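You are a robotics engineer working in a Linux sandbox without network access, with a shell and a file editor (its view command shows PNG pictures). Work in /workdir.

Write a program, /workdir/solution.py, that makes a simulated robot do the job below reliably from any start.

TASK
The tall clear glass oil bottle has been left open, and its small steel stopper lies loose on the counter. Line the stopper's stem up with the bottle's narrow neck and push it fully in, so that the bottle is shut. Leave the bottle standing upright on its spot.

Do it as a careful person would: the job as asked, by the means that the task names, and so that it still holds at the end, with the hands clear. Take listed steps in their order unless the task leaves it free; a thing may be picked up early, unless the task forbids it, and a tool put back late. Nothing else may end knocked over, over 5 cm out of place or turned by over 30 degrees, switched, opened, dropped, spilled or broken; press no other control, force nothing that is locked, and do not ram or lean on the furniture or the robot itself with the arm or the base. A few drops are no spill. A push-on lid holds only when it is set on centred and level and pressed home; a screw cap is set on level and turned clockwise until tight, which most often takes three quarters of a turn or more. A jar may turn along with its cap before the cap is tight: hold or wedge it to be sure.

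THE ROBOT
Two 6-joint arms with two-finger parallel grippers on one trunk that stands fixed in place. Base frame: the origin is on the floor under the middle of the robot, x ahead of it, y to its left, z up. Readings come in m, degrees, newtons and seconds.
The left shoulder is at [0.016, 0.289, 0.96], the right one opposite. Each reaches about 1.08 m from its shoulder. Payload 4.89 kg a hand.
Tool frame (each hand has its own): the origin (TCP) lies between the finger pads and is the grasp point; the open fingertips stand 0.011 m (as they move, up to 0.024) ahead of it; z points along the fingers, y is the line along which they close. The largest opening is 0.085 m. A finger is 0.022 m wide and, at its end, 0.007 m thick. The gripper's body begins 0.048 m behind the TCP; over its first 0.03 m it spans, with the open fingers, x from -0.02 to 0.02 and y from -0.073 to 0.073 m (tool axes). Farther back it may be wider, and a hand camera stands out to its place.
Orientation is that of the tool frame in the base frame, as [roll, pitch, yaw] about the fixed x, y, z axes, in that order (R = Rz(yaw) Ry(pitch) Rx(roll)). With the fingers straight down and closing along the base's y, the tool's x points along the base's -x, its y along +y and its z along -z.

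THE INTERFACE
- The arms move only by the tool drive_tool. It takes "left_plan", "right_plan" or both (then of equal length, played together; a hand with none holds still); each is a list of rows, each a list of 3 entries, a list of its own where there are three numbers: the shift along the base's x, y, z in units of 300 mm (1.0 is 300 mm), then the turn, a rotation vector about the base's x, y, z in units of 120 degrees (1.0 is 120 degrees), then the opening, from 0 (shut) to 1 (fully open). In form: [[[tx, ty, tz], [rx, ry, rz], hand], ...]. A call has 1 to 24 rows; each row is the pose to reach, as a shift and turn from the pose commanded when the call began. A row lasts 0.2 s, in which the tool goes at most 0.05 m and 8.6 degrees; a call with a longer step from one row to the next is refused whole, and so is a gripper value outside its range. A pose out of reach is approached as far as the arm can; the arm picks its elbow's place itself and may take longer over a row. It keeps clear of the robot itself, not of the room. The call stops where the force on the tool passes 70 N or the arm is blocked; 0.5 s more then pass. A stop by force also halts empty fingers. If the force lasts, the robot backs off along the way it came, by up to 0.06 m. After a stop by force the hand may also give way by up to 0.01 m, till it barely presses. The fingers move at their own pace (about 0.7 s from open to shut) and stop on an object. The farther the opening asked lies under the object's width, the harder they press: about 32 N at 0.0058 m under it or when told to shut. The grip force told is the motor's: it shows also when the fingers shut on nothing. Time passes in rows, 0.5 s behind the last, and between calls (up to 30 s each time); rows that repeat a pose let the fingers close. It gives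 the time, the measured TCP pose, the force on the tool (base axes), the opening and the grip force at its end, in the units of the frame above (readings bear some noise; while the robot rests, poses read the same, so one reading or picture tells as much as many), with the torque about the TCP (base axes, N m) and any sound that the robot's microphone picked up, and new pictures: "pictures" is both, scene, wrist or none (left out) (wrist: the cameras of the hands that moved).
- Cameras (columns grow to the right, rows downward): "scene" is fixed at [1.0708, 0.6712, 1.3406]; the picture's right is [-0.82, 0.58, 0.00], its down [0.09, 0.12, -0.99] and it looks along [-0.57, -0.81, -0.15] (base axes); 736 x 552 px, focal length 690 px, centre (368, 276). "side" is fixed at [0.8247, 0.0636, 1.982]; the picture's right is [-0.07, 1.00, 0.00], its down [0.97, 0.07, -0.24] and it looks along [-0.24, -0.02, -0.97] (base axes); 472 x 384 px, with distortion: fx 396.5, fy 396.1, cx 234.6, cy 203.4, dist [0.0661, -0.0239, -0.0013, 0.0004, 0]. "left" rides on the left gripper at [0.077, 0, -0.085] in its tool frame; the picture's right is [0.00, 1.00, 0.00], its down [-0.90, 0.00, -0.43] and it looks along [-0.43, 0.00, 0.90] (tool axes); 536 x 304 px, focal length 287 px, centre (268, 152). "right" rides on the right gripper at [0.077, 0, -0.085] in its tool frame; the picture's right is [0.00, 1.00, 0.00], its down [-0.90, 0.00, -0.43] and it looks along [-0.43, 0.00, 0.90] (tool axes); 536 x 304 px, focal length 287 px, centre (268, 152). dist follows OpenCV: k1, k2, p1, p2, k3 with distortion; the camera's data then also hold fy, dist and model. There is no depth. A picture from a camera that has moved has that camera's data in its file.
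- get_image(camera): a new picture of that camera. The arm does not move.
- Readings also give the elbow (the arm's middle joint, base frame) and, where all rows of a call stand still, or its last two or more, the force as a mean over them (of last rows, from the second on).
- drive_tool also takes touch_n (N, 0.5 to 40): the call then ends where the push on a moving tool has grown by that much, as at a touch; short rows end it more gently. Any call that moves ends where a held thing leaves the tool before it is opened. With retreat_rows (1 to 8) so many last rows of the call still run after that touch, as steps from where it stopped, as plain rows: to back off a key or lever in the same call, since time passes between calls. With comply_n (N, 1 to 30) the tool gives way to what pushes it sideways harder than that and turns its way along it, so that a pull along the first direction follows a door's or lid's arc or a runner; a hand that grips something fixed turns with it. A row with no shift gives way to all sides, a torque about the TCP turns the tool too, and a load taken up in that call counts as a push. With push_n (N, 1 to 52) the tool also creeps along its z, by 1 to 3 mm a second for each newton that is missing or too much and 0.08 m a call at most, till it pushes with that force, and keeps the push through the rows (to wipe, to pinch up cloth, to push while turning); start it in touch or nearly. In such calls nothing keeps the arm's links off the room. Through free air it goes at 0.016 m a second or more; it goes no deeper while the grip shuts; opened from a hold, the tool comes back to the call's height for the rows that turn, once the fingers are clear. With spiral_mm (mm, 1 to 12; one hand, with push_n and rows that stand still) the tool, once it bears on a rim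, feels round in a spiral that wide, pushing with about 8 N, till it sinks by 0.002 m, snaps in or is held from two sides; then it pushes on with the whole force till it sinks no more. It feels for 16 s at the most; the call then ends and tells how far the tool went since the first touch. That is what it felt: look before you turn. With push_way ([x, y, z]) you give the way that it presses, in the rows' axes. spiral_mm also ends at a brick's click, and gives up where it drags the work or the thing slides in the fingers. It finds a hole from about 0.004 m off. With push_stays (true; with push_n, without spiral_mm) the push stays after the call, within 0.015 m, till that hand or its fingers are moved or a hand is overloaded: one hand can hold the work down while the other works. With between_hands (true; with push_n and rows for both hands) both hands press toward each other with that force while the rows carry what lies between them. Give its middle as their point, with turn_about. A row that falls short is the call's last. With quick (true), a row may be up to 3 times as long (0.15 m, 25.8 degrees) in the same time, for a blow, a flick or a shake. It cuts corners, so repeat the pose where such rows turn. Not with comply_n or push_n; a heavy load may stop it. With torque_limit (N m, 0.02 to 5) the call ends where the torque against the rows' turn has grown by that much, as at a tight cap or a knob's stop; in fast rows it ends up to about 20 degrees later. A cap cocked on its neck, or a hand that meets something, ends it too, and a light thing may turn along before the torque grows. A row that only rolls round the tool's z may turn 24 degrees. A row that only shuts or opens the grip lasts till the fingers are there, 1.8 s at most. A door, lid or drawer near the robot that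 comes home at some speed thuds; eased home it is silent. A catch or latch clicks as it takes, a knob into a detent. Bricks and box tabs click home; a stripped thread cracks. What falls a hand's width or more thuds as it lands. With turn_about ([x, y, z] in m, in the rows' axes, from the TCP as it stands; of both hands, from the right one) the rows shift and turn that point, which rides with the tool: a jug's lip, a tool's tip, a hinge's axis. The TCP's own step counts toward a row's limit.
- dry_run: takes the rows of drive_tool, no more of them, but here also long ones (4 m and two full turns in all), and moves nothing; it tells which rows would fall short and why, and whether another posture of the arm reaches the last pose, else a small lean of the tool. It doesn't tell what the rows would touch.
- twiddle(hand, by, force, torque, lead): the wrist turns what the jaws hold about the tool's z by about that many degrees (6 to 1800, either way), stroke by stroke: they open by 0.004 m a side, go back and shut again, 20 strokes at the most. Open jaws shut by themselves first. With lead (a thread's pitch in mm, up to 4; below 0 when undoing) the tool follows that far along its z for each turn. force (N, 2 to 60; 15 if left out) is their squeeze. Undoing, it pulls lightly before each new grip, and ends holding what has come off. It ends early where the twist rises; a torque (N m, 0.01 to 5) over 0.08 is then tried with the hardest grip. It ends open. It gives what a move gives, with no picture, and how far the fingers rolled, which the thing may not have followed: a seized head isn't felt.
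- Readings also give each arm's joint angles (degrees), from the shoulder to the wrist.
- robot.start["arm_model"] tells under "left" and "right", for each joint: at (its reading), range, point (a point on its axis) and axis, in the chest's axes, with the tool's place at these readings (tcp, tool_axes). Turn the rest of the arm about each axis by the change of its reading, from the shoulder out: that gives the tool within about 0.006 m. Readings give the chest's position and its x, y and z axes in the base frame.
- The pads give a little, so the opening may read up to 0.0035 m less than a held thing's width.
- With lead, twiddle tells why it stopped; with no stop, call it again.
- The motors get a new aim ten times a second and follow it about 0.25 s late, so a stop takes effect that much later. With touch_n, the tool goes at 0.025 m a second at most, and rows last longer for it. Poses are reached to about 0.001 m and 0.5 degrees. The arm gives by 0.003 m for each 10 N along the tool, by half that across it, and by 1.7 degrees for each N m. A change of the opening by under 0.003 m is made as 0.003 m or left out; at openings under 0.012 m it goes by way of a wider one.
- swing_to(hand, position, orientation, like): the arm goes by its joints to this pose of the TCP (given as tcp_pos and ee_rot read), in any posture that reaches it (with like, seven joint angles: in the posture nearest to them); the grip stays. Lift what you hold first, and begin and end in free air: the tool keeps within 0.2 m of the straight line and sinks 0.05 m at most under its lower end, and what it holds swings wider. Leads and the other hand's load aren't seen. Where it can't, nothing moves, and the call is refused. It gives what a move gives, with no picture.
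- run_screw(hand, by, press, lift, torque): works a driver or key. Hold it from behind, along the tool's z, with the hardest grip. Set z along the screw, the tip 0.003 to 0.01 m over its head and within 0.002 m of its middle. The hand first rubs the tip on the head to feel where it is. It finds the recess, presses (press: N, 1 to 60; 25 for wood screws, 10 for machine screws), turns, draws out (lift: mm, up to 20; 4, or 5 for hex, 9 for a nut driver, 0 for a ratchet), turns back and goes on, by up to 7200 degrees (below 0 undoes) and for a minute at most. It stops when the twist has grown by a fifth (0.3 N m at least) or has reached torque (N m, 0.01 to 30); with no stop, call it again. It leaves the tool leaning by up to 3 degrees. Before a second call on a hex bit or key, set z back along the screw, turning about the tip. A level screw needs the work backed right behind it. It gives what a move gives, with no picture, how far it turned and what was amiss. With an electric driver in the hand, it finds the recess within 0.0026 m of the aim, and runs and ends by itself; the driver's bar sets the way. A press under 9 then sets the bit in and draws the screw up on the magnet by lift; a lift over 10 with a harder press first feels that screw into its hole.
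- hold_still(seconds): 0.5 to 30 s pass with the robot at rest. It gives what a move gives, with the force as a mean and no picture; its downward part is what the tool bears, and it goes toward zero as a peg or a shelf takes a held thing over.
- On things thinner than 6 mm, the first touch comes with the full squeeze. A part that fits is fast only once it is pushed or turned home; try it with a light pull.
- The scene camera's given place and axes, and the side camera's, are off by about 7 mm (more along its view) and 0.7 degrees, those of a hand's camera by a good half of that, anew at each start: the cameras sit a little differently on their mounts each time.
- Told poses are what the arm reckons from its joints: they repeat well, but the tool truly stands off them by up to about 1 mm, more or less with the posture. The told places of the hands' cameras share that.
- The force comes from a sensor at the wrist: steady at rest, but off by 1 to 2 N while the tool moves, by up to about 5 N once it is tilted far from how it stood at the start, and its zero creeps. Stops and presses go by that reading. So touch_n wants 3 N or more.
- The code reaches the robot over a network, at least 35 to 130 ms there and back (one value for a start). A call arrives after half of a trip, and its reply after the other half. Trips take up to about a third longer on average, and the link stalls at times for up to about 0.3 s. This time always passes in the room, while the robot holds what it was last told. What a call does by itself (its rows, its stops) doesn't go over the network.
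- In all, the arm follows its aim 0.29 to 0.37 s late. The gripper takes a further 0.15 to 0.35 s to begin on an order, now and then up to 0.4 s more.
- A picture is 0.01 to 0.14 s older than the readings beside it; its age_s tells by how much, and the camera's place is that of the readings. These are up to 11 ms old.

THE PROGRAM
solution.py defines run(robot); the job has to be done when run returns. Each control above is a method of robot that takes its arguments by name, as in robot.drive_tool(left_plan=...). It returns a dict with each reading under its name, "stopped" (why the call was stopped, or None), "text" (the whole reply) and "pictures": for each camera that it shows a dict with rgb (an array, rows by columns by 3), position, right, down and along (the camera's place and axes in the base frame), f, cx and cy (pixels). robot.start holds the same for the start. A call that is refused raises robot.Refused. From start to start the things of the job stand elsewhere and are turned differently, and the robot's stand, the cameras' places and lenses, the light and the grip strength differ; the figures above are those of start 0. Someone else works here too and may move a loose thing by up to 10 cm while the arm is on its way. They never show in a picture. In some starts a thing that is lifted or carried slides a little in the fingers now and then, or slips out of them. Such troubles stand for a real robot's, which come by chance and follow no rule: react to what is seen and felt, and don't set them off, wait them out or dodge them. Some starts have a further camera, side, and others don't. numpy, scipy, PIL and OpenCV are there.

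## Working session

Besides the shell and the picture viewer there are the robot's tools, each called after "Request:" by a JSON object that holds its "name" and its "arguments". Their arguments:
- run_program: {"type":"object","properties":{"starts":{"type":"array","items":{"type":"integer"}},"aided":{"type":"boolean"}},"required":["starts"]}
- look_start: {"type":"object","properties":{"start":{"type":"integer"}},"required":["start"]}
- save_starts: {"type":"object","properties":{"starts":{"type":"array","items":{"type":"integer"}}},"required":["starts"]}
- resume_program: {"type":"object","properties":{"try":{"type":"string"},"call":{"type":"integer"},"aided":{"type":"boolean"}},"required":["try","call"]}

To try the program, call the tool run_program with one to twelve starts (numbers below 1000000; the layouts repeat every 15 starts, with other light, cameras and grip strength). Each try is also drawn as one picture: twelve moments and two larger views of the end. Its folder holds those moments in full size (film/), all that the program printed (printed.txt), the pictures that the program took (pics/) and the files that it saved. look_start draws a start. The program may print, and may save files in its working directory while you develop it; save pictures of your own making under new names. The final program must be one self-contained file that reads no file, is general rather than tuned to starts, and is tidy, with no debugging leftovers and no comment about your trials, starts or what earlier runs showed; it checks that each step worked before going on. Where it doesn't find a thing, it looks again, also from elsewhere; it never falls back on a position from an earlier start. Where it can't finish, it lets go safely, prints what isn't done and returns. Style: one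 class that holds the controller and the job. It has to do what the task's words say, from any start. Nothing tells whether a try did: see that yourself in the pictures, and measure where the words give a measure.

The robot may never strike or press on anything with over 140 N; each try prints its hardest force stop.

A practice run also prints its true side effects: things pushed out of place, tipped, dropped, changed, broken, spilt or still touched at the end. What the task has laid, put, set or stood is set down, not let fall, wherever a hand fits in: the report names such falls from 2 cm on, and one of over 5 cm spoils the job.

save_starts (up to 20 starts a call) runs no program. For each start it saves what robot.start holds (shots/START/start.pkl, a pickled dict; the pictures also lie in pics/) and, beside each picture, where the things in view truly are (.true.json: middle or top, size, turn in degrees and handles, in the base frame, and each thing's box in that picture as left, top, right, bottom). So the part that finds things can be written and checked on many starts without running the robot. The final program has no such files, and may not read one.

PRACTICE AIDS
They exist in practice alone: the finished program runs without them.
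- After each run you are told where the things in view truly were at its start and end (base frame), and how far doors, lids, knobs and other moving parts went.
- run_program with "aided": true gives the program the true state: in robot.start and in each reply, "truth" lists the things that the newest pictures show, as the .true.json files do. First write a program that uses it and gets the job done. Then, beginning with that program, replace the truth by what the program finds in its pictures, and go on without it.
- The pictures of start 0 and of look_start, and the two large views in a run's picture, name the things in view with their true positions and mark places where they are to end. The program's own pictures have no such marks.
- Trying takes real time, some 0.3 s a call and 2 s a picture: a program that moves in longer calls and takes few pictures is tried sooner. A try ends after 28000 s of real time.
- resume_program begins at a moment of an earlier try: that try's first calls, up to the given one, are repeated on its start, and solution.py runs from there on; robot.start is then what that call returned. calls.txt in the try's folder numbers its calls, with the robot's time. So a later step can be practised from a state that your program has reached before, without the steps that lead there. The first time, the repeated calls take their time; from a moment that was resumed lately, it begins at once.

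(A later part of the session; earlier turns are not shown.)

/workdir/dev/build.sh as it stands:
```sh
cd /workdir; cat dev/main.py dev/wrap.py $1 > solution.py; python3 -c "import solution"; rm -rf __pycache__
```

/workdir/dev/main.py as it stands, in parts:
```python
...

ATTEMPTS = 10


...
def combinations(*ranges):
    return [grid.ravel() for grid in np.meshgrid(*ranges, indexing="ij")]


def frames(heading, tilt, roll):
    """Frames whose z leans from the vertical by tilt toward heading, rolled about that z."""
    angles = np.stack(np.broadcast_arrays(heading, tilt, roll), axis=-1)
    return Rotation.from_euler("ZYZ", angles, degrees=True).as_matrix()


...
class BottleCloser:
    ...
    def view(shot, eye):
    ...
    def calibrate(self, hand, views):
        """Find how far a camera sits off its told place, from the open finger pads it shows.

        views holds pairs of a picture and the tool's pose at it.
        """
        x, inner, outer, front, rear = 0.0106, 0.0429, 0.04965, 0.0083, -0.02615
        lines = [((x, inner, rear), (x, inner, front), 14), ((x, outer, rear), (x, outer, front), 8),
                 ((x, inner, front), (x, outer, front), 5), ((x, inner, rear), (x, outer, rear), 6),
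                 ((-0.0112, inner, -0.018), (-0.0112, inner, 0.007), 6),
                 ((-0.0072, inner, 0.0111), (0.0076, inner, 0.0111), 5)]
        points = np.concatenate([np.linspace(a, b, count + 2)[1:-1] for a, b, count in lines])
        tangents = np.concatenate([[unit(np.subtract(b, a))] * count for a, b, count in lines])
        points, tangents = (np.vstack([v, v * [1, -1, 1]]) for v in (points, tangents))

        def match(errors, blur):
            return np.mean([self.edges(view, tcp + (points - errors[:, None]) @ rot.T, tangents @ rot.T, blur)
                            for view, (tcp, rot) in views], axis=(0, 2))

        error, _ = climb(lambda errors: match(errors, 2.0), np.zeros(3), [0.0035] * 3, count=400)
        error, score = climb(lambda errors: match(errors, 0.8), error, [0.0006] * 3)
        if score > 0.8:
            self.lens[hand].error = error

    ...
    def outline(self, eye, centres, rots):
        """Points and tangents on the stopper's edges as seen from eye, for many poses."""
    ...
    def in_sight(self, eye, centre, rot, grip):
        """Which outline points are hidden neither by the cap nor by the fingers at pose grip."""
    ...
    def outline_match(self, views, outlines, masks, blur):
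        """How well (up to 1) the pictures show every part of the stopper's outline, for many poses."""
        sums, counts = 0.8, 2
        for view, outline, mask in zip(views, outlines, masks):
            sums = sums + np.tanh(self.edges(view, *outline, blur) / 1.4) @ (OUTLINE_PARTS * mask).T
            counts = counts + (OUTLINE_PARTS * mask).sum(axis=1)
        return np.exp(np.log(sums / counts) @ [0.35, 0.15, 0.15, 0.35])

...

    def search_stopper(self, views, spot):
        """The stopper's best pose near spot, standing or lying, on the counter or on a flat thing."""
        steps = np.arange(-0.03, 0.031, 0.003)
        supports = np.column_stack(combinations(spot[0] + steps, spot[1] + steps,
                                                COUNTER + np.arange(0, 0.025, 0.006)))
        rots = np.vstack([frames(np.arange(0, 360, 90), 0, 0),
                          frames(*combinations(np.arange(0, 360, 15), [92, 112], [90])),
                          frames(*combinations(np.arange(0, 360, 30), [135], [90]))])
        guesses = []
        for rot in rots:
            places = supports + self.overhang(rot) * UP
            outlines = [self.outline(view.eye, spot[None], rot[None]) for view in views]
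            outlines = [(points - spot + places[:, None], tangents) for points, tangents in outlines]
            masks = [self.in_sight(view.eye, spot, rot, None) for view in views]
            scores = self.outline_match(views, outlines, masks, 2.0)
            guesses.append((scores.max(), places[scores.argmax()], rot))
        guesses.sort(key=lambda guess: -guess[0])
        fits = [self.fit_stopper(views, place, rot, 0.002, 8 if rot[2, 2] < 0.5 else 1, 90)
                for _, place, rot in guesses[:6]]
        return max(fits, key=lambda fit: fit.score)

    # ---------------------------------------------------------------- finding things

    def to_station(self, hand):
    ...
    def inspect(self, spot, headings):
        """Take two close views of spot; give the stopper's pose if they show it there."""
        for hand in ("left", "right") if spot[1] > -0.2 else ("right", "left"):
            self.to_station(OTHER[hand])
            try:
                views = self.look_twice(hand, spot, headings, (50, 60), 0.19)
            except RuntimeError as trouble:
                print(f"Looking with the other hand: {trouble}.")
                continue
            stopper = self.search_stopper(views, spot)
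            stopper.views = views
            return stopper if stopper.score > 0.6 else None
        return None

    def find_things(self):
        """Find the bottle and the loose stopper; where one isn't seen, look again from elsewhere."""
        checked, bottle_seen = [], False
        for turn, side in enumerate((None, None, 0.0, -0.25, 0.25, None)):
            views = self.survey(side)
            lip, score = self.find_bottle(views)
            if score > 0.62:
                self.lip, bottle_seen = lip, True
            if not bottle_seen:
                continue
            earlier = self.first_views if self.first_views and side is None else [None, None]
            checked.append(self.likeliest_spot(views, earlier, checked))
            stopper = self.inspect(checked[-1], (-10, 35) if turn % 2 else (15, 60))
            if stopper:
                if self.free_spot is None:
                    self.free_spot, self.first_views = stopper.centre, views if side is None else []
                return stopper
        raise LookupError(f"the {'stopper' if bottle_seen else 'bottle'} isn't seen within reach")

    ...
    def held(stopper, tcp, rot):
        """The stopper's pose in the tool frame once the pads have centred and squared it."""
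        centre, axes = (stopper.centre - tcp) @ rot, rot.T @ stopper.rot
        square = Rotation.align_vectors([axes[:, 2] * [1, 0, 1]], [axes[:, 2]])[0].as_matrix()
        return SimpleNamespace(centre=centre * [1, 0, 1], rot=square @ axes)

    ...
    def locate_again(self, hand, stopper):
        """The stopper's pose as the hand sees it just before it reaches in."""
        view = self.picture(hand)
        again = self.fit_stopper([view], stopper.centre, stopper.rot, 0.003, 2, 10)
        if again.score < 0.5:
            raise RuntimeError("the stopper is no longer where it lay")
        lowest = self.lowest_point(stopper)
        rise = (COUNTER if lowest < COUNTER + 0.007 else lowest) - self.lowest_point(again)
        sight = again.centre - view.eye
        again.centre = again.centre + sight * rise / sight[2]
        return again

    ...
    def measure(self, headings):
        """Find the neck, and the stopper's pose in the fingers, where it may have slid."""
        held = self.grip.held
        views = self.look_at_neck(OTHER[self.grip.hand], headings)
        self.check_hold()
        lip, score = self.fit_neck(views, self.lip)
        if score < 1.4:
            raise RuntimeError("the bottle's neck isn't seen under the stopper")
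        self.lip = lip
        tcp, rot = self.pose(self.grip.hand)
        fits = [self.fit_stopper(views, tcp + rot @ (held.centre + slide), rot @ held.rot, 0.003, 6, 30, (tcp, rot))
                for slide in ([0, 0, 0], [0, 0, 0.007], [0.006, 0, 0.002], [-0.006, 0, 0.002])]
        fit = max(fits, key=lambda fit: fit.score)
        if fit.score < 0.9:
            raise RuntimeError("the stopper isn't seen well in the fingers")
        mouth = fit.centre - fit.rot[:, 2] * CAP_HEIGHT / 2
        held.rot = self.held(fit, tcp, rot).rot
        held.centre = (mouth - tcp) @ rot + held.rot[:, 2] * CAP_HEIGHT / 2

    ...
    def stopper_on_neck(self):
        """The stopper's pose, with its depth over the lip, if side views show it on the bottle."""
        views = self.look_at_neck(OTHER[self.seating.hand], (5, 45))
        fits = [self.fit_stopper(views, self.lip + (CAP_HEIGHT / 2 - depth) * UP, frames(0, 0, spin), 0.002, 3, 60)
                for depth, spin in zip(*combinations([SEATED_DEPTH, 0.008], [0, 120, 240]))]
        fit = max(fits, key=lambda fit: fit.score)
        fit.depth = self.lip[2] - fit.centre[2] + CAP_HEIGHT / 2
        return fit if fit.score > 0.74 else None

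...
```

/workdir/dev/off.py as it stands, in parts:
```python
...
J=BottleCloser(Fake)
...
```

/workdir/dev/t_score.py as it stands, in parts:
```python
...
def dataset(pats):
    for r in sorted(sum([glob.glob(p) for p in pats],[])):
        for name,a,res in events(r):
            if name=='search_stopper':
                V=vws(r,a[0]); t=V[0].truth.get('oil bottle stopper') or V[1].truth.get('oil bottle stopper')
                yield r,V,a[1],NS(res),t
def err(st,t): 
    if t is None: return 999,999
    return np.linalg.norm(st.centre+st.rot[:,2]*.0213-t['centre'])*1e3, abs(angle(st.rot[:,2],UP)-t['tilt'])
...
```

```bash
cd /workdir; cat runs/017_start4/printed.txt; sed -n 100,215p runs/017_start4/log.txt | cut -c1-230; ls runs/017_start4 | head -20
```

```text
Trying again: TEST drop.
landed [1.078, -0.121, 0.922] 115
Trying again: the hand met something on its way to the stopper.
Trying again: the hand met something on its way to the stopper.
Trying again: the fingers shut on nothing.
Trying again: the fingers shut on nothing.
Looking with the other hand: the right arm fell short of its goal.
Trying again: row 1 steps farther than a row can; nothing moved.
Trying again: the fingers shut on nothing.
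Trying again: the fingers shut on nothing.
Trying again: the fingers shut on nothing.
Trying again: the fingers shut on nothing.
Not done: the stopper isn't seen to be home in the bottle.
 drive left 12  200.8 [0.6533, 0.2104, 1.3013] [-180.0, 24.5, 142.5] F [0.5, -1.3, -0.7] w 0.085  
 drive right 14  204.3 [0.8909, -0.1799, 1.185] [138.4, -2.6, 139.8] F [-2.8, -0.9, -1.3] w 0.0853  
 drive right 14  207.8 [1.0269, -0.1836, 0.9852] [179.7, -60.0, 60.0] F [-3.1, -2.0, -2.3] w 0.0853  
pic 21 right [ 1.0061 -0.2129  1.093 ] [ 0.2862  0.4874 -0.825 ] [([0.923, 0.187, 1.048], -172.0, 0), ([1.078, -0.121, 0.922], 56.0, 115)]
fit_stopper ((v21) [ 1.056  -0.1334  0.9489] z[ 0.009  0.99  -0.138] 0.003 2 10) -> {centre=[ 1.0564 -0.1381  0.9495] rot=z[ 0.012  0.988 -0.151] score=0.5504} [0.2s]
locate_again (right {centre=[ 1.056  -0.1334  0.9489] rot=z[ 0.009  0.99  -0.138] score=0.7927}) -> {centre=[ 1.0566 -0.1378  0.949 ] rot=z[ 0.012  0.988 -0.151] score=0.5504} [0.2s]
 drive right 12 {'touch_n': 5} 211.1 [1.0542, -0.1433, 0.9554] [-179.7, -60.0, 59.6] F [-3.0, -1.6, -2.0] w 0.0853  
 drive right 1  212.8 [1.0542, -0.1433, 0.9553] [-179.7, -60.0, 59.6] F [-2.9, -1.8, -2.3] w 0.0  
pick RAISED the fingers shut on nothing
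 drive right 1  214.3 [1.0542, -0.1433, 0.9553] [-179.7, -60.0, 59.6] F [-3.0, -2.0, -2.6] w 0.0562  
 drive right 4 {'touch_n': 10} 217.8 [1.024, -0.195, 0.9894] [-179.7, -60.0, 59.6] F [-3.4, -1.4, -3.0] w 0.0562  
 drive left 1  218.7 [0.6534, 0.2101, 1.3012] [-180.0, 24.3, 142.0] F [0.2, -1.4, -0.1] w 0.085  
 drive right 14  222.2 [0.8867, -0.1845, 1.1861] [138.5, -2.1, 139.9] F [-2.2, -1.3, -2.0] w 0.085  
 drive right 14  225.7 [0.6532, -0.2079, 1.3026] [179.8, 24.5, -141.9] F [-1.2, 0.0, -1.9] w 0.085  
pic 22 left [0.5649 0.2749 1.3418] [ 0.6008 -0.4714 -0.6456] [([0.923, 0.187, 1.048], -172.0, 0)]
pic 23 right [ 0.5722 -0.2751  1.348 ] [ 0.5993  0.4747 -0.6446] [([0.923, 0.187, 1.048], -172.0, 0)]
find_bottle ((v22 v23)) -> ([0.9225 0.1857 1.182 ] 0.7999) [0.4s]
likeliest_spot ((v22 v23) (v2 v3) ()) -> [ 1.068 -0.128  0.929] [0.1s]
 drive right 1  227.2 [0.6532, -0.208, 1.3025] [179.7, 24.4, -141.9] F [-0.9, 0.1, -1.3] w 0.085  
 drive left 14  230.9 [0.9202, 0.0697, 1.1837] [-140.4, 13.9, -131.1] F [-0.3, -1.3, -0.4] w 0.085  
 drive left 14  234.4 [0.9999, -0.0999, 0.9761] [-137.8, -47.9, -76.3] F [0.5, -1.8, 0.2] w 0.085  
pic 24 left [ 0.9523 -0.1228  1.082 ] [ 0.6379 -0.0589 -0.7679] [([0.923, 0.187, 1.048], -172.0, 0), ([1.078, -0.121, 0.922], 56.0, 115)]
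 drive left 17  239.2 [0.9989, -0.0903, 1.0125] [-125.7, 37.4, -140.1] F [0.4, -2.4, -0.1] w 0.085  
 drive left 17  243.3 [0.9936, -0.0903, 1.0121] [123.2, 30.1, 81.6] F [0.4, -2.2, 0.3] w 0.085  
 drive left 16  247.2 [1.0054, -0.0901, 0.9762] [137.8, -47.5, 21.4] F [0.3, -1.9, -0.2] w 0.085  
pic 25 left [ 0.9982 -0.0319  1.0784] [ 0.4087 -0.4916 -0.7689] [([0.923, 0.187, 1.048], -172.0, 0), ([1.078, -0.121, 0.922], 56.0, 115)]
search_stopper ((v24 v25) [ 1.068 -0.128  0.929]) -> {centre=[ 1.0953 -0.1311  0.9397] rot=z[-0.7    0.346 -0.625] score=0.9019} [6.9s]
plan_grasp ({centre=[ 1.0953 -0.1311  0.9397] rot=z[-0.7    0.346 -0.625] score=0.9019}) -> {hand=right tcp=[ 1.0903 -0.1345  0.944 ] rot=z[ 0.709  0.497 -0.5  ] before=[  0.  65.   0.  43. 163.  60. 161.] cost=116.2 skew=43.25} [
 drive left 13  259.4 [0.9032, 0.0872, 1.199] [140.6, 8.8, 72.8] F [0.4, -1.1, -0.2] w 0.085  
 drive left 12  262.5 [0.6537, 0.2104, 1.3013] [-179.7, 24.3, 142.2] F [0.5, -1.1, -0.5] w 0.085  
 drive right 16  266.4 [0.9108, -0.1824, 1.1793] [138.0, 0.9, 125.7] F [-3.5, -0.3, -1.8] w 0.085  
 drive right 16  270.3 [1.0484, -0.1638, 0.9744] [-179.7, -59.8, 34.7] F [-3.1, -0.8, -2.6] w 0.085  
pic 26 right [ 1.0179 -0.1823  1.0817] [ 0.4595  0.3242 -0.8269] [([0.923, 0.187, 1.048], -172.0, 0), ([1.078, -0.121, 0.922], 56.0, 115)]
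fit_stopper ((v26) [ 1.0953 -0.1311  0.9397] z[-0.7    0.346 -0.625] 0.003 2 10) -> {centre=[ 1.0956 -0.1288  0.9297] rot=z[-0.864  0.312 -0.396] score=0.984} [0.1s]
locate_again (right {centre=[ 1.0953 -0.1311  0.9397] rot=z[-0.7    0.346 -0.625] score=0.9019}) -> {centre=[ 1.0906 -0.1322  0.9394] rot=z[-0.864  0.312 -0.396] score=0.984} [0.1s]
 drive right 12 {'touch_n': 5} 273.8 [1.0837, -0.1367, 0.9469] [179.6, -59.8, 35.4] F [-1.1, -0.5, -0.3] w 0.0853 stopped in row 12 (right hand): the force on the tool changed by as mu 
 drive right 1  274.7 [1.0831, -0.1381, 0.9469] [-179.9, -59.8, 35.0] F [-2.5, -0.5, -2.7] w 0.085  
 drive right 1  276.8 [1.0833, -0.1383, 0.9473] [179.8, -59.9, 35.1] F [-3.1, -0.5, -3.8] w 0.0  
pick RAISED the fingers shut on nothing
 drive right 1  278.3 [1.0832, -0.1374, 0.9479] [179.7, -60.0, 35.3] F [-3.4, 1.0, -1.5] w 0.0551  
 drive right 4 {'touch_n': 10} 281.8 [1.0332, -0.1726, 0.982] [179.8, -60.0, 35.2] F [-2.1, -1.0, -3.5] w 0.0551  
 drive left 1  282.7 [0.6537, 0.2103, 1.3014] [-179.8, 24.3, 142.2] F [0.0, -0.8, -0.2] w 0.085  
 drive right 16  286.6 [0.9003, -0.1855, 1.1802] [137.5, 1.3, 125.8] F [-2.0, -0.8, -3.3] w 0.0853  
 drive right 16  290.6 [0.6524, -0.2076, 1.3019] [180.0, 24.5, -141.8] F [-0.8, 0.2, -1.4] w 0.0853  
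pic 27 left [0.5647 0.2744 1.3419] [ 0.6009 -0.471  -0.6458] [([0.923, 0.187, 1.048], -172.0, 0)]
pic 28 right [ 0.5718 -0.2744  1.3472] [ 0.6029  0.4727 -0.6427] [([0.923, 0.187, 1.048], -172.0, 0)]
find_bottle ((v27 v28)) -> ([0.9236 0.1854 1.182 ] 0.8077) [0.4s]
likeliest_spot ((v27 v28) (v2 v3) ()) -> [ 1.056 -0.336  0.929] [0.1s]
 drive left 1  292.1 [0.6536, 0.2102, 1.3014] [-179.8, 24.3, 142.2] F [0.1, -0.6, -0.7] w 0.085  
 drive right 15  295.9 [1.0171, -0.3208, 1.0059] [-153.1, 4.6, -125.4] F [0.0, 1.3, 0.4] w 0.0853  
pic 29 right [ 0.9405 -0.3676  1.0755] [ 0.6174  0.1648 -0.7692] [([0.923, 0.187, 1.048], -172.0, 0), ([1.089, -0.106, 0.926], -37.0, 104)]
 drive right 16  300.5 [1.0251, -0.3462, 1.0028] [156.9, 11.4, 143.9] F [-2.2, 0.5, -0.7] w 0.0853  
 drive right 16  304.4 [1.0275, -0.3831, 1.0166] [172.8, -44.2, 66.0] F [-3.7, 9.5, 31.3] w 0.0853  
 drive right 14  307.9 [0.8702, -0.2703, 1.1788] [149.9, -1.9, 140.5] F [-1.5, -0.5, -1.6] w 0.0853  
 drive left 1  308.9 [0.653, 0.2103, 1.3014] [-179.8, 24.3, 142.2] F [0.5, -1.1, -0.5] w 0.085  
 drive right 14  312.4 [0.6528, -0.2077, 1.3024] [180.0, 24.7, -141.9] F [-1.4, -0.2, -2.1] w 0.0853  
pic 30 left [0.5641 0.2748 1.3422] [ 0.6007 -0.4712 -0.6459] [([0.923, 0.187, 1.048], -172.0, 0)]
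pic 31 right [ 0.5717 -0.275   1.3473] [ 0.6034  0.4738 -0.6414] [([0.923, 0.187, 1.048], -172.0, 0)]
find_bottle ((v30 v31)) -> ([0.9231 0.1857 1.182 ] 0.797) [0.4s]
likeliest_spot ((v30 v31) (v2 v3) ()) -> [ 1.056 -0.336  0.929] [0.1s]
 drive left 1  313.9 [0.653, 0.2103, 1.3009] [-180.0, 23.8, 142.1] F [0.6, -0.6, -0.3] w 0.085  
 drive right 15  317.7 [1.0168, -0.3205, 1.0058] [-152.9, 4.6, -125.2] F [-1.0, 1.5, -0.7] w 0.0853  
pic 32 right [ 0.94   -0.3676  1.0752] [ 0.6202  0.166  -0.7667] [([0.923, 0.187, 1.048], -172.0, 0), ([1.089, -0.106, 0.926], -37.0, 104)]
 drive right 16  322.4 [1.0244, -0.3536, 0.9973] [156.4, 10.9, 144.5] F [-1.8, -0.2, -1.8] w 0.0853  
 drive right 16  326.4 [1.0271, -0.3877, 0.9933] [179.5, -45.7, 60.2] F [-3.6, -0.6, -1.2] w 0.0853  
pic 33 right [ 1.0193 -0.3929  1.106 ] [ 0.1782  0.2948 -0.9388] [([0.923, 0.187, 1.048], -172.0, 0), ([1.089, -0.106, 0.926], -37.0, 104)]
search_stopper ((v32 v33) [ 1.056 -0.336  0.929]) -> {centre=[ 1.0667 -0.3256  0.9288] rot=z[-0.007  0.965  0.262] score=1.049} [6.9s]
plan_grasp ({centre=[ 1.0667 -0.3256  0.9288] rot=z[-0.007  0.965  0.262] score=1.049}) -> {hand=right tcp=[ 1.0603 -0.3264  0.9478] rot=z[ 0.428  0.352 -0.832] before=[-10.  63.   0.  27. 113.  65. -74.] cost=56.96 skew=19} [1.6s
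 drive left 1  335.8 [0.653, 0.2105, 1.3016] [179.7, 24.5, 142.5] F [-0.6, -1.1, -0.3] w 0.085  
 drive right 17  339.9 [1.0304, -0.3657, 0.9913] [143.1, 10.0, 154.1] F [-2.4, -1.3, -1.3] w 0.0551  
 drive right 16  343.8 [1.035, -0.3476, 0.9972] [-161.9, 28.6, -105.8] F [-2.6, -0.4, -1.9] w 0.0551  
pic 34 right [ 0.9829 -0.443   1.0325] [ 0.4841  0.6826 -0.5475] [([0.923, 0.187, 1.048], -172.0, 0), ([1.089, -0.106, 0.926], -37.0, 104)]
fit_stopper ((v34) [ 1.0667 -0.3256  0.9288] z[-0.007  0.965  0.262] 0.003 2 10) -> {centre=[ 1.0609 -0.3309  0.9284] rot=z[-0.033  0.947  0.319] score=0.5333} [0.2s]
locate_again (right {centre=[ 1.0667 -0.3256  0.9288] rot=z[-0.007  0.965  0.262] score=1.049}) -> {centre=[ 1.0587 -0.3341  0.9314] rot=z[-0.033  0.947  0.319] score=0.5333} [0.2s]
 drive right 11 {'touch_n': 5} 346.9 [1.05, -0.3368, 0.9561] [-162.1, 28.7, -105.8] F [-3.2, -0.3, -0.5] w 0.0554 stopped in row 11 (right hand): the force on the tool changed by as mu 
 drive right 1  347.8 [1.0499, -0.3366, 0.9581] [-162.0, 28.7, -105.8] F [-2.6, -0.9, -1.8] w 0.0551  
 drive right 1  349.5 [1.0499, -0.337, 0.958] [-161.9, 28.9, -106.2] F [-2.6, -0.5, -1.7] w 0.0  
pick RAISED the fingers shut on nothing
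 drive right 1  351.0 [1.0496, -0.337, 0.9575] [-161.7, 28.8, -106.2] F [-1.9, -0.4, -1.9] w 0.0554  
 drive right 4 {'touch_n': 10} 354.5 [1.0198, -0.3616, 1.0165] [-161.6, 28.9, -106.2] F [-2.1, -0.1, -2.4] w 0.0554  
 drive left 1  355.4 [0.653, 0.2105, 1.3016] [-179.8, 24.3, 142.2] F [0.1, -1.1, -0.6] w 0.085  
 drive right 15  359.1 [0.6527, -0.2081, 1.3016] [-179.9, 24.9, -141.5] F [-1.6, 0.3, -1.9] w 0.0853  
pic 35 left [0.5643 0.2748 1.3421] [ 0.6006 -0.4711 -0.646 ] [([0.923, 0.187, 1.048], -172.0, 0)]
pic 36 right [ 0.5718 -0.2757  1.3471] [ 0.6029  0.4779 -0.6389] [([0.923, 0.187, 1.048], -172.0, 0)]
find_bottle ((v35 v36)) -> ([0.9226 0.1855 1.182 ] 0.8066) [0.4s]
likeliest_spot ((v35 v36) (v2 v3) ()) -> [ 1.064 -0.336  0.929] [0.1s]
 drive left 1  360.6 [0.6531, 0.2101, 1.3005] [-179.8, 24.3, 142.2] F [0.1, -0.8, -0.2] w 0.085  
 drive right 15  364.5 [1.0246, -0.321, 1.0061] [-153.0, 4.7, -125.3] F [-0.5, 1.4, 0.1] w 0.0853  
pic 37 right [ 0.9476 -0.3678  1.0757] [ 0.62    0.1652 -0.767 ] [([0.923, 0.187, 1.048], -172.0, 0), ([1.089, -0.106, 0.926], -37.0, 104)]
 drive right 16  369.1 [1.0277, -0.3391, 1.0035] [157.1, 10.0, 144.4] F [-1.6, 0.2, -1.3] w 0.0853  
 drive right 16  373.1 [1.0354, -0.3868, 0.9934] [179.7, -45.2, 60.1] F [-2.9, -1.2, -2.0] w 0.0853  
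pic 38 right [ 1.0286 -0.3913  1.1062] [ 0.1711  0.2895 -0.9418] [([0.923, 0.187, 1.048], -172.0, 0), ([1.089, -0.106, 0.926], -37.0, 104)]
search_stopper ((v37 v38) [ 1.064 -0.336  0.929]) -> {centre=[ 1.068  -0.3257  0.9279] rot=z[-0.031  0.971  0.235] score=1.028} [7.1s]
plan_grasp ({centre=[ 1.068  -0.3257  0.9279] rot=z[-0.031  0.971  0.235] score=1.028}) -> {hand=right tcp=[ 1.0614 -0.3264  0.9478] rot=z[ 0.428  0.352 -0.832] before=[-10.  63.   0.  26. 113.  65. -74.] cost=83.89 skew=20.92} [2
 drive left 1  383.1 [0.6533, 0.2103, 1.3015] [-179.8, 24.3, 142.2] F [0.3, -0.7, -0.5] w 0.085  
 drive right 17  387.2 [1.0354, -0.366, 0.9918] [143.1, 10.0, 154.8] F [-2.1, -1.5, -2.6] w 0.0551  
 drive right 16  391.1 [1.0363, -0.3472, 0.9981] [-161.6, 28.8, -105.9] F [-1.8, -1.3, -1.9] w 0.0551  
pic 39 right [ 0.9836 -0.4422  1.0325] [ 0.4905  0.6813 -0.5434] [([0.923, 0.187, 1.048], -172.0, 0), ([1.089, -0.106, 0.926], -37.0, 104)]
fit_stopper ((v39) [ 1.068  -0.3257  0.9279] z[-0.031  0.971  0.235] 0.003 2 10) -> {centre=[ 1.064  -0.332   0.9292] rot=z[-0.043  0.941  0.335] score=0.5102} [0.2s]
locate_again (right {centre=[ 1.068  -0.3257  0.9279] rot=z[-0.031  0.971  0.235] score=1.028}) -> {centre=[ 1.0622 -0.3345  0.9315] rot=z[-0.043  0.941  0.335] score=0.5102} [0.2s]
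 drive right 12 {'touch_n': 5} 394.5 [1.0538, -0.3367, 0.9548] [-161.7, 28.9, -106.0] F [-2.4, -0.8, -1.1] w 0.0554 stopped in row 12 (right hand): the force on the tool changed by as mu 
 drive right 1  395.4 [1.0536, -0.3369, 0.9568] [-161.6, 28.9, -106.0] F [-1.8, -0.8, -1.6] w 0.0551  
 drive right 1  396.9 [1.0533, -0.3376, 0.9577] [-161.8, 28.9, -105.9] F [-3.6, -1.2, 1.4] w 0.0  
pick RAISED the fingers shut on nothing
 drive right 1  398.6 [1.0539, -0.337, 0.9567] [-161.7, 28.8, -105.9] F [-1.8, 0.1, -1.8] w 0.0551  
 drive right 4 {'touch_n': 10} 402.1 [1.0241, -0.3618, 1.0141] [-161.7, 28.8, -105.9] F [-1.8, -0.3, -2.4] w 0.0551  
 drive left 1  403.0 [0.6534, 0.2102, 1.3016] [-179.8, 24.3, 142.2] F [0.8, -0.7, 0.1] w 0.085  
 drive right 15  406.7 [0.6527, -0.2078, 1.3023] [-179.9, 24.7, -142.1] F [-0.6, 0.0, -1.1] w 0.0853  
pic 40 left [0.5642 0.2748 1.3421] [ 0.6006 -0.4711 -0.646 ] [([0.923, 0.187, 1.048], -172.0, 0)]
pic 41 right [ 0.5711 -0.2744  1.3475] [ 0.6068  0.4705 -0.6406] [([0.923, 0.187, 1.048], -172.0, 0)]
find_bottle ((v40 v41)) -> ([0.9223 0.1857 1.182 ] 0.7949) [0.4s]
likeliest_spot ((v40 v41) (v2 v3) ()) -> [ 1.076 -0.336  0.929] [0.1s]
 drive left 1  408.2 [0.653, 0.2102, 1.3007] [-179.8, 24.3, 142.2] F [0.1, -1.4, 0.0] w 0.085  
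 drive right 21  413.2 [1.0023, -0.332, 0.9746] [-137.7, -47.8, -56.3] F [-2.2, 0.5, -1.9] w 0.0853  
pic 42 right [ 0.9582 -0.3655  1.0737] [ 0.6192  0.1646 -0.7679] [([0.923, 0.187, 1.048], -172.0, 0), ([1.089, -0.106, 0.926], -37.0, 104)]
 drive right 6  415.3 [1.0299, -0.3628, 0.998] [-147.5, -22.0, -33.5] F [-1.8, 0.8, -2.2] w 0.0853  
calls.txt
events.pkl
film
film.png
log.txt
pics
printed.txt
solution.py
start.pkl
v000.pkl
v001.pkl
v002.pkl
v003.pkl
v004.pkl
v005.pkl
v006.pkl
v007.pkl
v008.pkl
v009.pkl
v010.pkl
```

```bash
cd /workdir; cat dev/t_search.py; cat dev/t_meas.py; cat dev/z.py; cat dev/z2.py 2>/dev/null; cat dev/t_cov.py; cat dev/t_plan.py | head -40
```

```text
from off import *
ims=[];L=[]
for r in sys.argv[1:]:
    for name,a,res in events(r)[3:]:
        if name=='search_stopper':
            st=NS(res); V=vws(r,a[0]); t=V[0].truth.get('oil bottle stopper') or V[1].truth.get('oil bottle stopper')
            print(r[-2:],V[0].id,a[1],st.centre*1e3,angle(st.rot[:,2],UP).round(),round(st.score,2),t and (t['centre'],t['tilt']))
            if len(ims)<40:
              for v in V:
                P=J.outline(v.eye,st.centre[None],st.rot[None])[0][0][J.in_sight(v.eye,st.centre,st.rot,None)]
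                ims.append(crop(v,st.centre,75,2,P)); L.append(f'{r[-1:]}/{v.id} {st.score:.2f}')
save('dev/z.png',mont(ims,8,240,240,L))
from off import *
ims=[];L=[]
for r in sys.argv[1:]:
    ev=events(r); last=[]
    for name,a,res in ev:
        if name=='fit_stopper': last.append((a,res))
        if name=='fit_neck': lip=res[0]
        if name=='measure':
            a,res=max(last[-4:],key=lambda x:x[1]['score']); st=NS(res)
            for v in vws(r,a[0]):
                P=J.outline(v.eye,st.centre[None],st.rot[None])[0][0][J.in_sight(v.eye,st.centre,st.rot,a[6])]
                ims.append(crop(v,st.centre,55,3,np.vstack([P,neckpts(v,lip)]))); L.append(f'{r[-2:]}/{v.id} {st.score:.2f}')
            print(r,v.id,[round(x[1]['score'],2) for x in last[-4:]],(st.centre+st.rot[:,2]*.0213)*1e3,v.truth['oil bottle stopper']['centre'],angle(st.rot[:,2],UP).round(),v.truth['oil bottle stopper']['tilt'])
save('dev/z.png',mont(ims,6,330,330,L))
from off import *
for r in sorted(glob.glob('runs/01[67]_*')):
    o=[]
    for f in sorted(glob.glob(r+'/v0*.pkl'))[:26]:
        d=pickle.load(open(f,'rb'))
        if d['eye'][2]>1.3 and len(o)<6 and int(f[-7:-4])>3:
            v=lv(r,int(f[-7:-4])); l,sc=J.find_bottle([v]); t=v.truth.get('glass oil bottle')
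            o.append(f'{sc:.2f}/{np.linalg.norm((l-t["centre"])[:2])*1e3:.0f}' if t else f'{sc:.2f}/none')
    print(r[5:],*o)
from off import *
J.state=dict(J.state); J.state['left_joint angles']=[20,0,0,80,100,90,0]
J.lip=np.array([.90,.15,1.182])
tilt=float(sys.argv[1])
for x in (.80,.85,.90,.95,1.0,1.04,1.07):
    row=[]
    for y in (-.25,-.1,.05):
        o=''
        for hd in range(0,360,45):
            R=frames(hd+10,tilt,90); st=SimpleNamespace(centre=np.array([x,y,COUNTER+(.018 if x>.97 else 0)+J.cap_drop(R)]),rot=R)
            try: g=J.plan_grasp(st); seat=g.skew<22 and J.plan_seating(g.hand,J.held(st,g.tcp,g.rot)) is not None; c=g.hand[0].upper() if seat else g.hand[0]
            except RuntimeError: c='-'
            o+=c
        row.append(o)
    print(x,*row,flush=True)
from off import *
for s in range(15):
    tr=None
    for f in glob.glob(f'runs/00[67]_start{s}/p04*.pkl'): tr={t['name']:t for t in pickle.load(open(f,'rb'))[1]['truth']}
    J.lip=np.array(tr['glass oil bottle']['centre'])+[0,0,.134]; c=np.array(tr['oil bottle stopper']['centre']); c[2]=COUNTER+CAP_HEIGHT/2
    st=SimpleNamespace(centre=c,rot=np.eye(3)); t=time.time(); g=J.plan_grasp(st); z=g.rot[:,2]
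    tcp=J.grasp_places(st,g.rot[None])[0]; q=J.plan_seating(g.hand,J.held(st,tcp,g.rot)); R=J.chain(g.hand,q[None])[1][0]
    print(s,c[:2],J.lip[:2],g.hand,round(np.degrees(np.arctan2(z[1],z[0]))),round(np.degrees(np.arcsin(-z[2]))),round(g.cost,1),J.gaps(g.hand,J.solve(g.hand,tcp[None],g.rot[None])[0],READY)[0,5:].min(0)*1e3,g.before.round(),'seat',round(np.degrees(np.arctan2(R[1,2],R[0,2]))),q.round(),round(time.time()-t,1))
```

```bash
cd /workdir; cp dev/main.py dev/main_v2.py; python3 - <<'E'
import re
p='dev/main.py'; s=open(p).read()
def rep(a,b,n=1):
    global s
    assert s.count(a)==n,(s.count(a),a)
    s=s.replace(a,b)
rep('''ATTEMPTS = 10
''','''# The least match at which a thing counts as seen.
SEEN = SimpleNamespace(pads=0.8, bottle=0.62, neck=1.4, loose=0.30, again=0.33, held=0.42, seated=0.41)

ATTEMPTS = 10
''')
rep("if score > 0.8:","if score > SEEN.pads:")
rep("if score > 0.62:","if score > SEEN.bottle:")
rep("if score < 1.4:","if score < SEEN.neck:")
rep("stopper.score > 0.6 else","stopper.score > SEEN.loose else")
rep("again.score < 0.5:","again.score < SEEN.again:")
rep("fit.score < 0.9:","fit.score < SEEN.held:")
rep("fit.score > 0.74 else","fit.score > SEEN.seated else")
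# search
rep('''    def search_stopper(self, views, spot):
        """The stopper's best pose near spot, standing or lying, on the counter or on a flat thing."""
''','''    def match_places(self, views, places, rot, blur):
        """How well the pictures show the stopper, turned as rot, at many places close together."""
        middle = places.mean(axis=0)
        outlines = [self.outline(view.eye, middle[None], rot[None]) for view in views]
        outlines = [(points - middle + places[:, None], tangents) for points, tangents in outlines]
        masks = [self.in_sight(view.eye, middle, rot, None) for view in views]
        return self.outline_match(views, outlines, masks, blur)

    def search_stopper(self, views, spot):
        """The stopper's best pose near spot, standing or lying, on the counter or on a flat thing.

        Its score is lessened where clutter would match well round that pose too.
        """
''')
rep('''            outlines = [self.outline(view.eye, spot[None], rot[None]) for view in views]
            outlines = [(points - spot + places[:, None], tangents) for points, tangents in outlines]
            masks = [self.in_sight(view.eye, spot, rot, None) for view in views]
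            scores = self.outline_match(views, outlines, masks, 2.0)
''','''            scores = self.match_places(views, places, rot, 2.0)
''')
rep('''        return max(fits, key=lambda fit: fit.score)

    # ---------------------------------------------------------------- finding things
''','''        around = 0.012 * frames(*combinations(np.arange(0, 360, 60), [45, 90, 135], [0]))[:, :, 2]
        for fit in fits:
            fit.score -= 0.5 * self.match_places(views, fit.centre + around, fit.rot, 0.8).mean()
        return max(fits, key=lambda fit: fit.score)

    # ---------------------------------------------------------------- finding things
''')
rep("tcp + rot @ (held.centre + slide)","tcp + rot @ (held.centre * [1, 0, 1] + slide)")
open(p,'w').write(s)
E
cat > dev/t_score2.py <<'E'
from t_score import *
rows=[]
for r,V,spot,st,t in dataset(sys.argv[1:]):
    f=J.search_stopper(V,spot); e=err(f,t)
    rows.append((e[0]<14 and e[1]<12,round(f.score,3),r[5:],V[0].id,round(e[0]),round(e[1])))
for x in sorted(rows): print(*x)
E
cd /workdir; (python3 dev/t_score2.py 'runs/017_start[1-4]' > /tmp/a.txt &  python3 dev/t_score2.py 'runs/017_start[6-9]' 'runs/017_start10' 'runs/016_*' > /tmp/b.txt; wait); cat /tmp/a.txt /tmp/b.txt | sort -k1,1 -k2,2n | awk '{printf "%s | ", $0; if(NR%3==0)print ""}'
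```

```text
False 0.22 017_start1 52 999 999 | False 0.224 017_start1 15 999 999 | False 0.228 017_start1 47 999 999 | 
False 0.231 017_start1 20 999 999 | False 0.231 017_start1 36 999 999 | False 0.234 017_start1 25 999 999 | 
False 0.236 017_start1 31 999 999 | False 0.243 017_start1 10 999 999 | False 0.251 017_start4 42 226 5 | 
False 0.264 017_start4 37 225 11 | False 0.265 017_start4 32 225 10 | False 0.273 017_start4 47 220 37 | 
False 0.278 017_start1 42 999 999 | False 0.332 017_start3 44 42 50 | False 0.367 017_start4 24 5 12 | 
True 0.332 017_start9 4 1 1 | True 0.342 016_start7 4 2 0 | True 0.349 017_start10 9 4 1 | 
True 0.349 017_start8 9 1 1 | True 0.351 017_start8 39 2 3 | True 0.36 017_start8 4 3 1 | 
True 0.363 017_start10 4 3 1 | True 0.375 017_start6 9 2 0 | True 0.378 016_start27 4 2 1 | 
True 0.378 017_start8 27 2 1 | True 0.38 017_start8 15 3 0 | True 0.382 016_start20 4 4 2 | 
True 0.383 017_start1 4 1 1 | True 0.386 017_start8 45 2 2 | True 0.387 017_start4 19 3 2 | 
True 0.387 017_start8 51 1 0 | True 0.389 017_start8 33 5 1 | True 0.395 016_start45 4 2 0 | 
True 0.398 017_start8 57 3 1 | True 0.401 016_start5 4 2 1 | True 0.404 017_start3 27 3 6 | 
True 0.404 017_start4 4 1 1 | True 0.405 016_start20 10 4 0 | True 0.414 017_start3 23 2 4 | 
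True 0.415 017_start3 9 3 4 | True 0.416 017_start3 4 1 1 | True 0.424 017_start6 4 2 0 | 
True 0.426 017_start2 15 3 3 | True 0.426 017_start3 19 3 5 | True 0.427 017_start8 21 3 1 | 
True 0.428 017_start3 36 3 5 | True 0.429 017_start9 9 2 2 | True 0.433 017_start3 40 3 3 | 
True 0.438 017_start2 4 4 0 | True 0.438 017_start6 15 2 0 | True 0.439 017_start3 14 2 2 | 
True 0.443 016_start0 4 2 1 | True 0.448 017_start4 9 3 0 | True 0.465 017_start3 32 2 3 | 
True 0.472 017_start2 9 2 0 | True 0.472 017_start4 14 2 2 | 
```

```bash
cd /workdir; cat > dev/z.py <<'E'
from t_score import *
D=list(dataset(['runs/017_start[1348]']))
for i,(r,V,spot,st,t) in enumerate(D):
    print(i,r[5:],V[0].id,V[0].camera,spot.round(3).tolist(),t and (t['centre'],t['tilt']),[round(float(np.degrees(np.arctan2(v.axes[2][1],v.axes[2][0])))) for v in V])
E
python3 dev/z.py
```

```text
0 017_start1 4 left [0.9, -0.076, 0.929] ([0.9, -0.07, 0.946], 0) [-15, -71]
1 017_start1 10 right [1.032, -0.172, 0.929] None [15, 70]
2 017_start1 15 left [1.004, 0.18, 0.946] None [-15, -70]
3 017_start1 20 left [1.036, 0.384, 0.929] None [-15, -60]
4 017_start1 25 left [1.04, 0.388, 0.929] None [-15, -60]
5 017_start1 31 right [1.024, -0.16, 0.946] None [15, 70]
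6 017_start1 36 left [0.996, 0.376, 0.946] None [-15, -70]
7 017_start1 42 right [1.036, -0.076, 0.929] None [15, 60]
8 017_start1 47 left [0.688, 0.128, 0.929] None [-15, -70]
9 017_start1 52 left [1.044, 0.388, 0.929] None [-16, -60]
10 017_start3 4 left [0.9, -0.072, 0.929] ([0.9, -0.07, 0.946], 0) [-15, -70]
11 017_start3 9 left [1.064, -0.132, 0.929] ([1.088, -0.099, 0.936], 77) [-6, -60]
12 017_start3 14 left [1.084, -0.132, 0.929] ([1.099, -0.095, 0.934], 80) [-5, -50]
13 017_start3 19 left [1.072, -0.088, 0.946] ([1.099, -0.095, 0.934], 80) [-5, -50]
14 017_start3 23 left [1.076, -0.088, 0.946] ([1.099, -0.095, 0.934], 80) [-5, -50]
15 017_start3 27 left [1.072, -0.092, 0.946] ([1.099, -0.095, 0.934], 80) [-15, -60]
16 017_start3 32 left [1.08, -0.108, 0.946] ([1.099, -0.095, 0.934], 80) [-6, -50]
17 017_start3 36 left [1.08, -0.104, 0.946] ([1.099, -0.095, 0.934], 80) [-6, -59]
18 017_start3 40 left [1.072, -0.088, 0.946] ([1.099, -0.095, 0.934], 80) [-5, -50]
19 017_start3 44 left [1.068, -0.088, 0.946] ([1.099, -0.095, 0.934], 80) [-15, -60]
20 017_start4 4 left [0.9, -0.076, 0.929] ([0.9, -0.07, 0.946], 0) [-15, -60]
21 017_start4 9 left [1.072, -0.124, 0.929] ([1.078, -0.121, 0.922], 115) [-5, -60]
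22 017_start4 14 left [1.072, -0.124, 0.929] ([1.078, -0.121, 0.922], 115) [-5, -60]
23 017_start4 19 left [1.068, -0.128, 0.929] ([1.078, -0.121, 0.922], 115) [-5, -50]
24 017_start4 24 left [1.068, -0.128, 0.929] ([1.078, -0.121, 0.922], 115) [-5, -50]
25 017_start4 32 right [1.056, -0.336, 0.929] ([1.089, -0.106, 0.926], 104) [15, 59]
26 017_start4 37 right [1.064, -0.336, 0.929] ([1.089, -0.106, 0.926], 104) [15, 59]
27 017_start4 42 right [1.076, -0.336, 0.929] ([1.089, -0.106, 0.926], 104) [15, 70]
28 017_start4 47 right [1.092, -0.336, 0.929] ([1.089, -0.106, 0.926], 104) [15, 70]
29 017_start8 4 left [0.848, -0.068, 0.929] ([0.85, -0.07, 0.946], 0) [-15, -60]
30 017_start8 9 left [0.956, 0.096, 0.929] ([0.95, 0.112, 0.922], 115) [-15, -70]
31 017_start8 15 left [0.844, -0.068, 0.929] ([0.87, -0.074, 0.922], 115) [-15, -60]
32 017_start8 21 left [0.852, -0.06, 0.929] ([0.871, -0.072, 0.922], 116) [-15, -60]
33 017_start8 27 left [0.844, -0.072, 0.929] ([0.871, -0.077, 0.922], 116) [-15, -61]
34 017_start8 33 left [0.848, -0.068, 0.929] ([0.872, -0.075, 0.922], 116) [-15, -60]
35 017_start8 39 left [0.844, -0.072, 0.929] ([0.87, -0.077, 0.922], 116) [-15, -61]
36 017_start8 45 left [0.848, -0.072, 0.929] ([0.873, -0.076, 0.922], 116) [-15, -60]
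37 017_start8 51 left [0.848, -0.068, 0.929] ([0.872, -0.077, 0.922], 116) [-15, -60]
38 017_start8 57 left [0.848, -0.072, 0.929] ([0.875, -0.076, 0.922], 116) [-15, -60]
```

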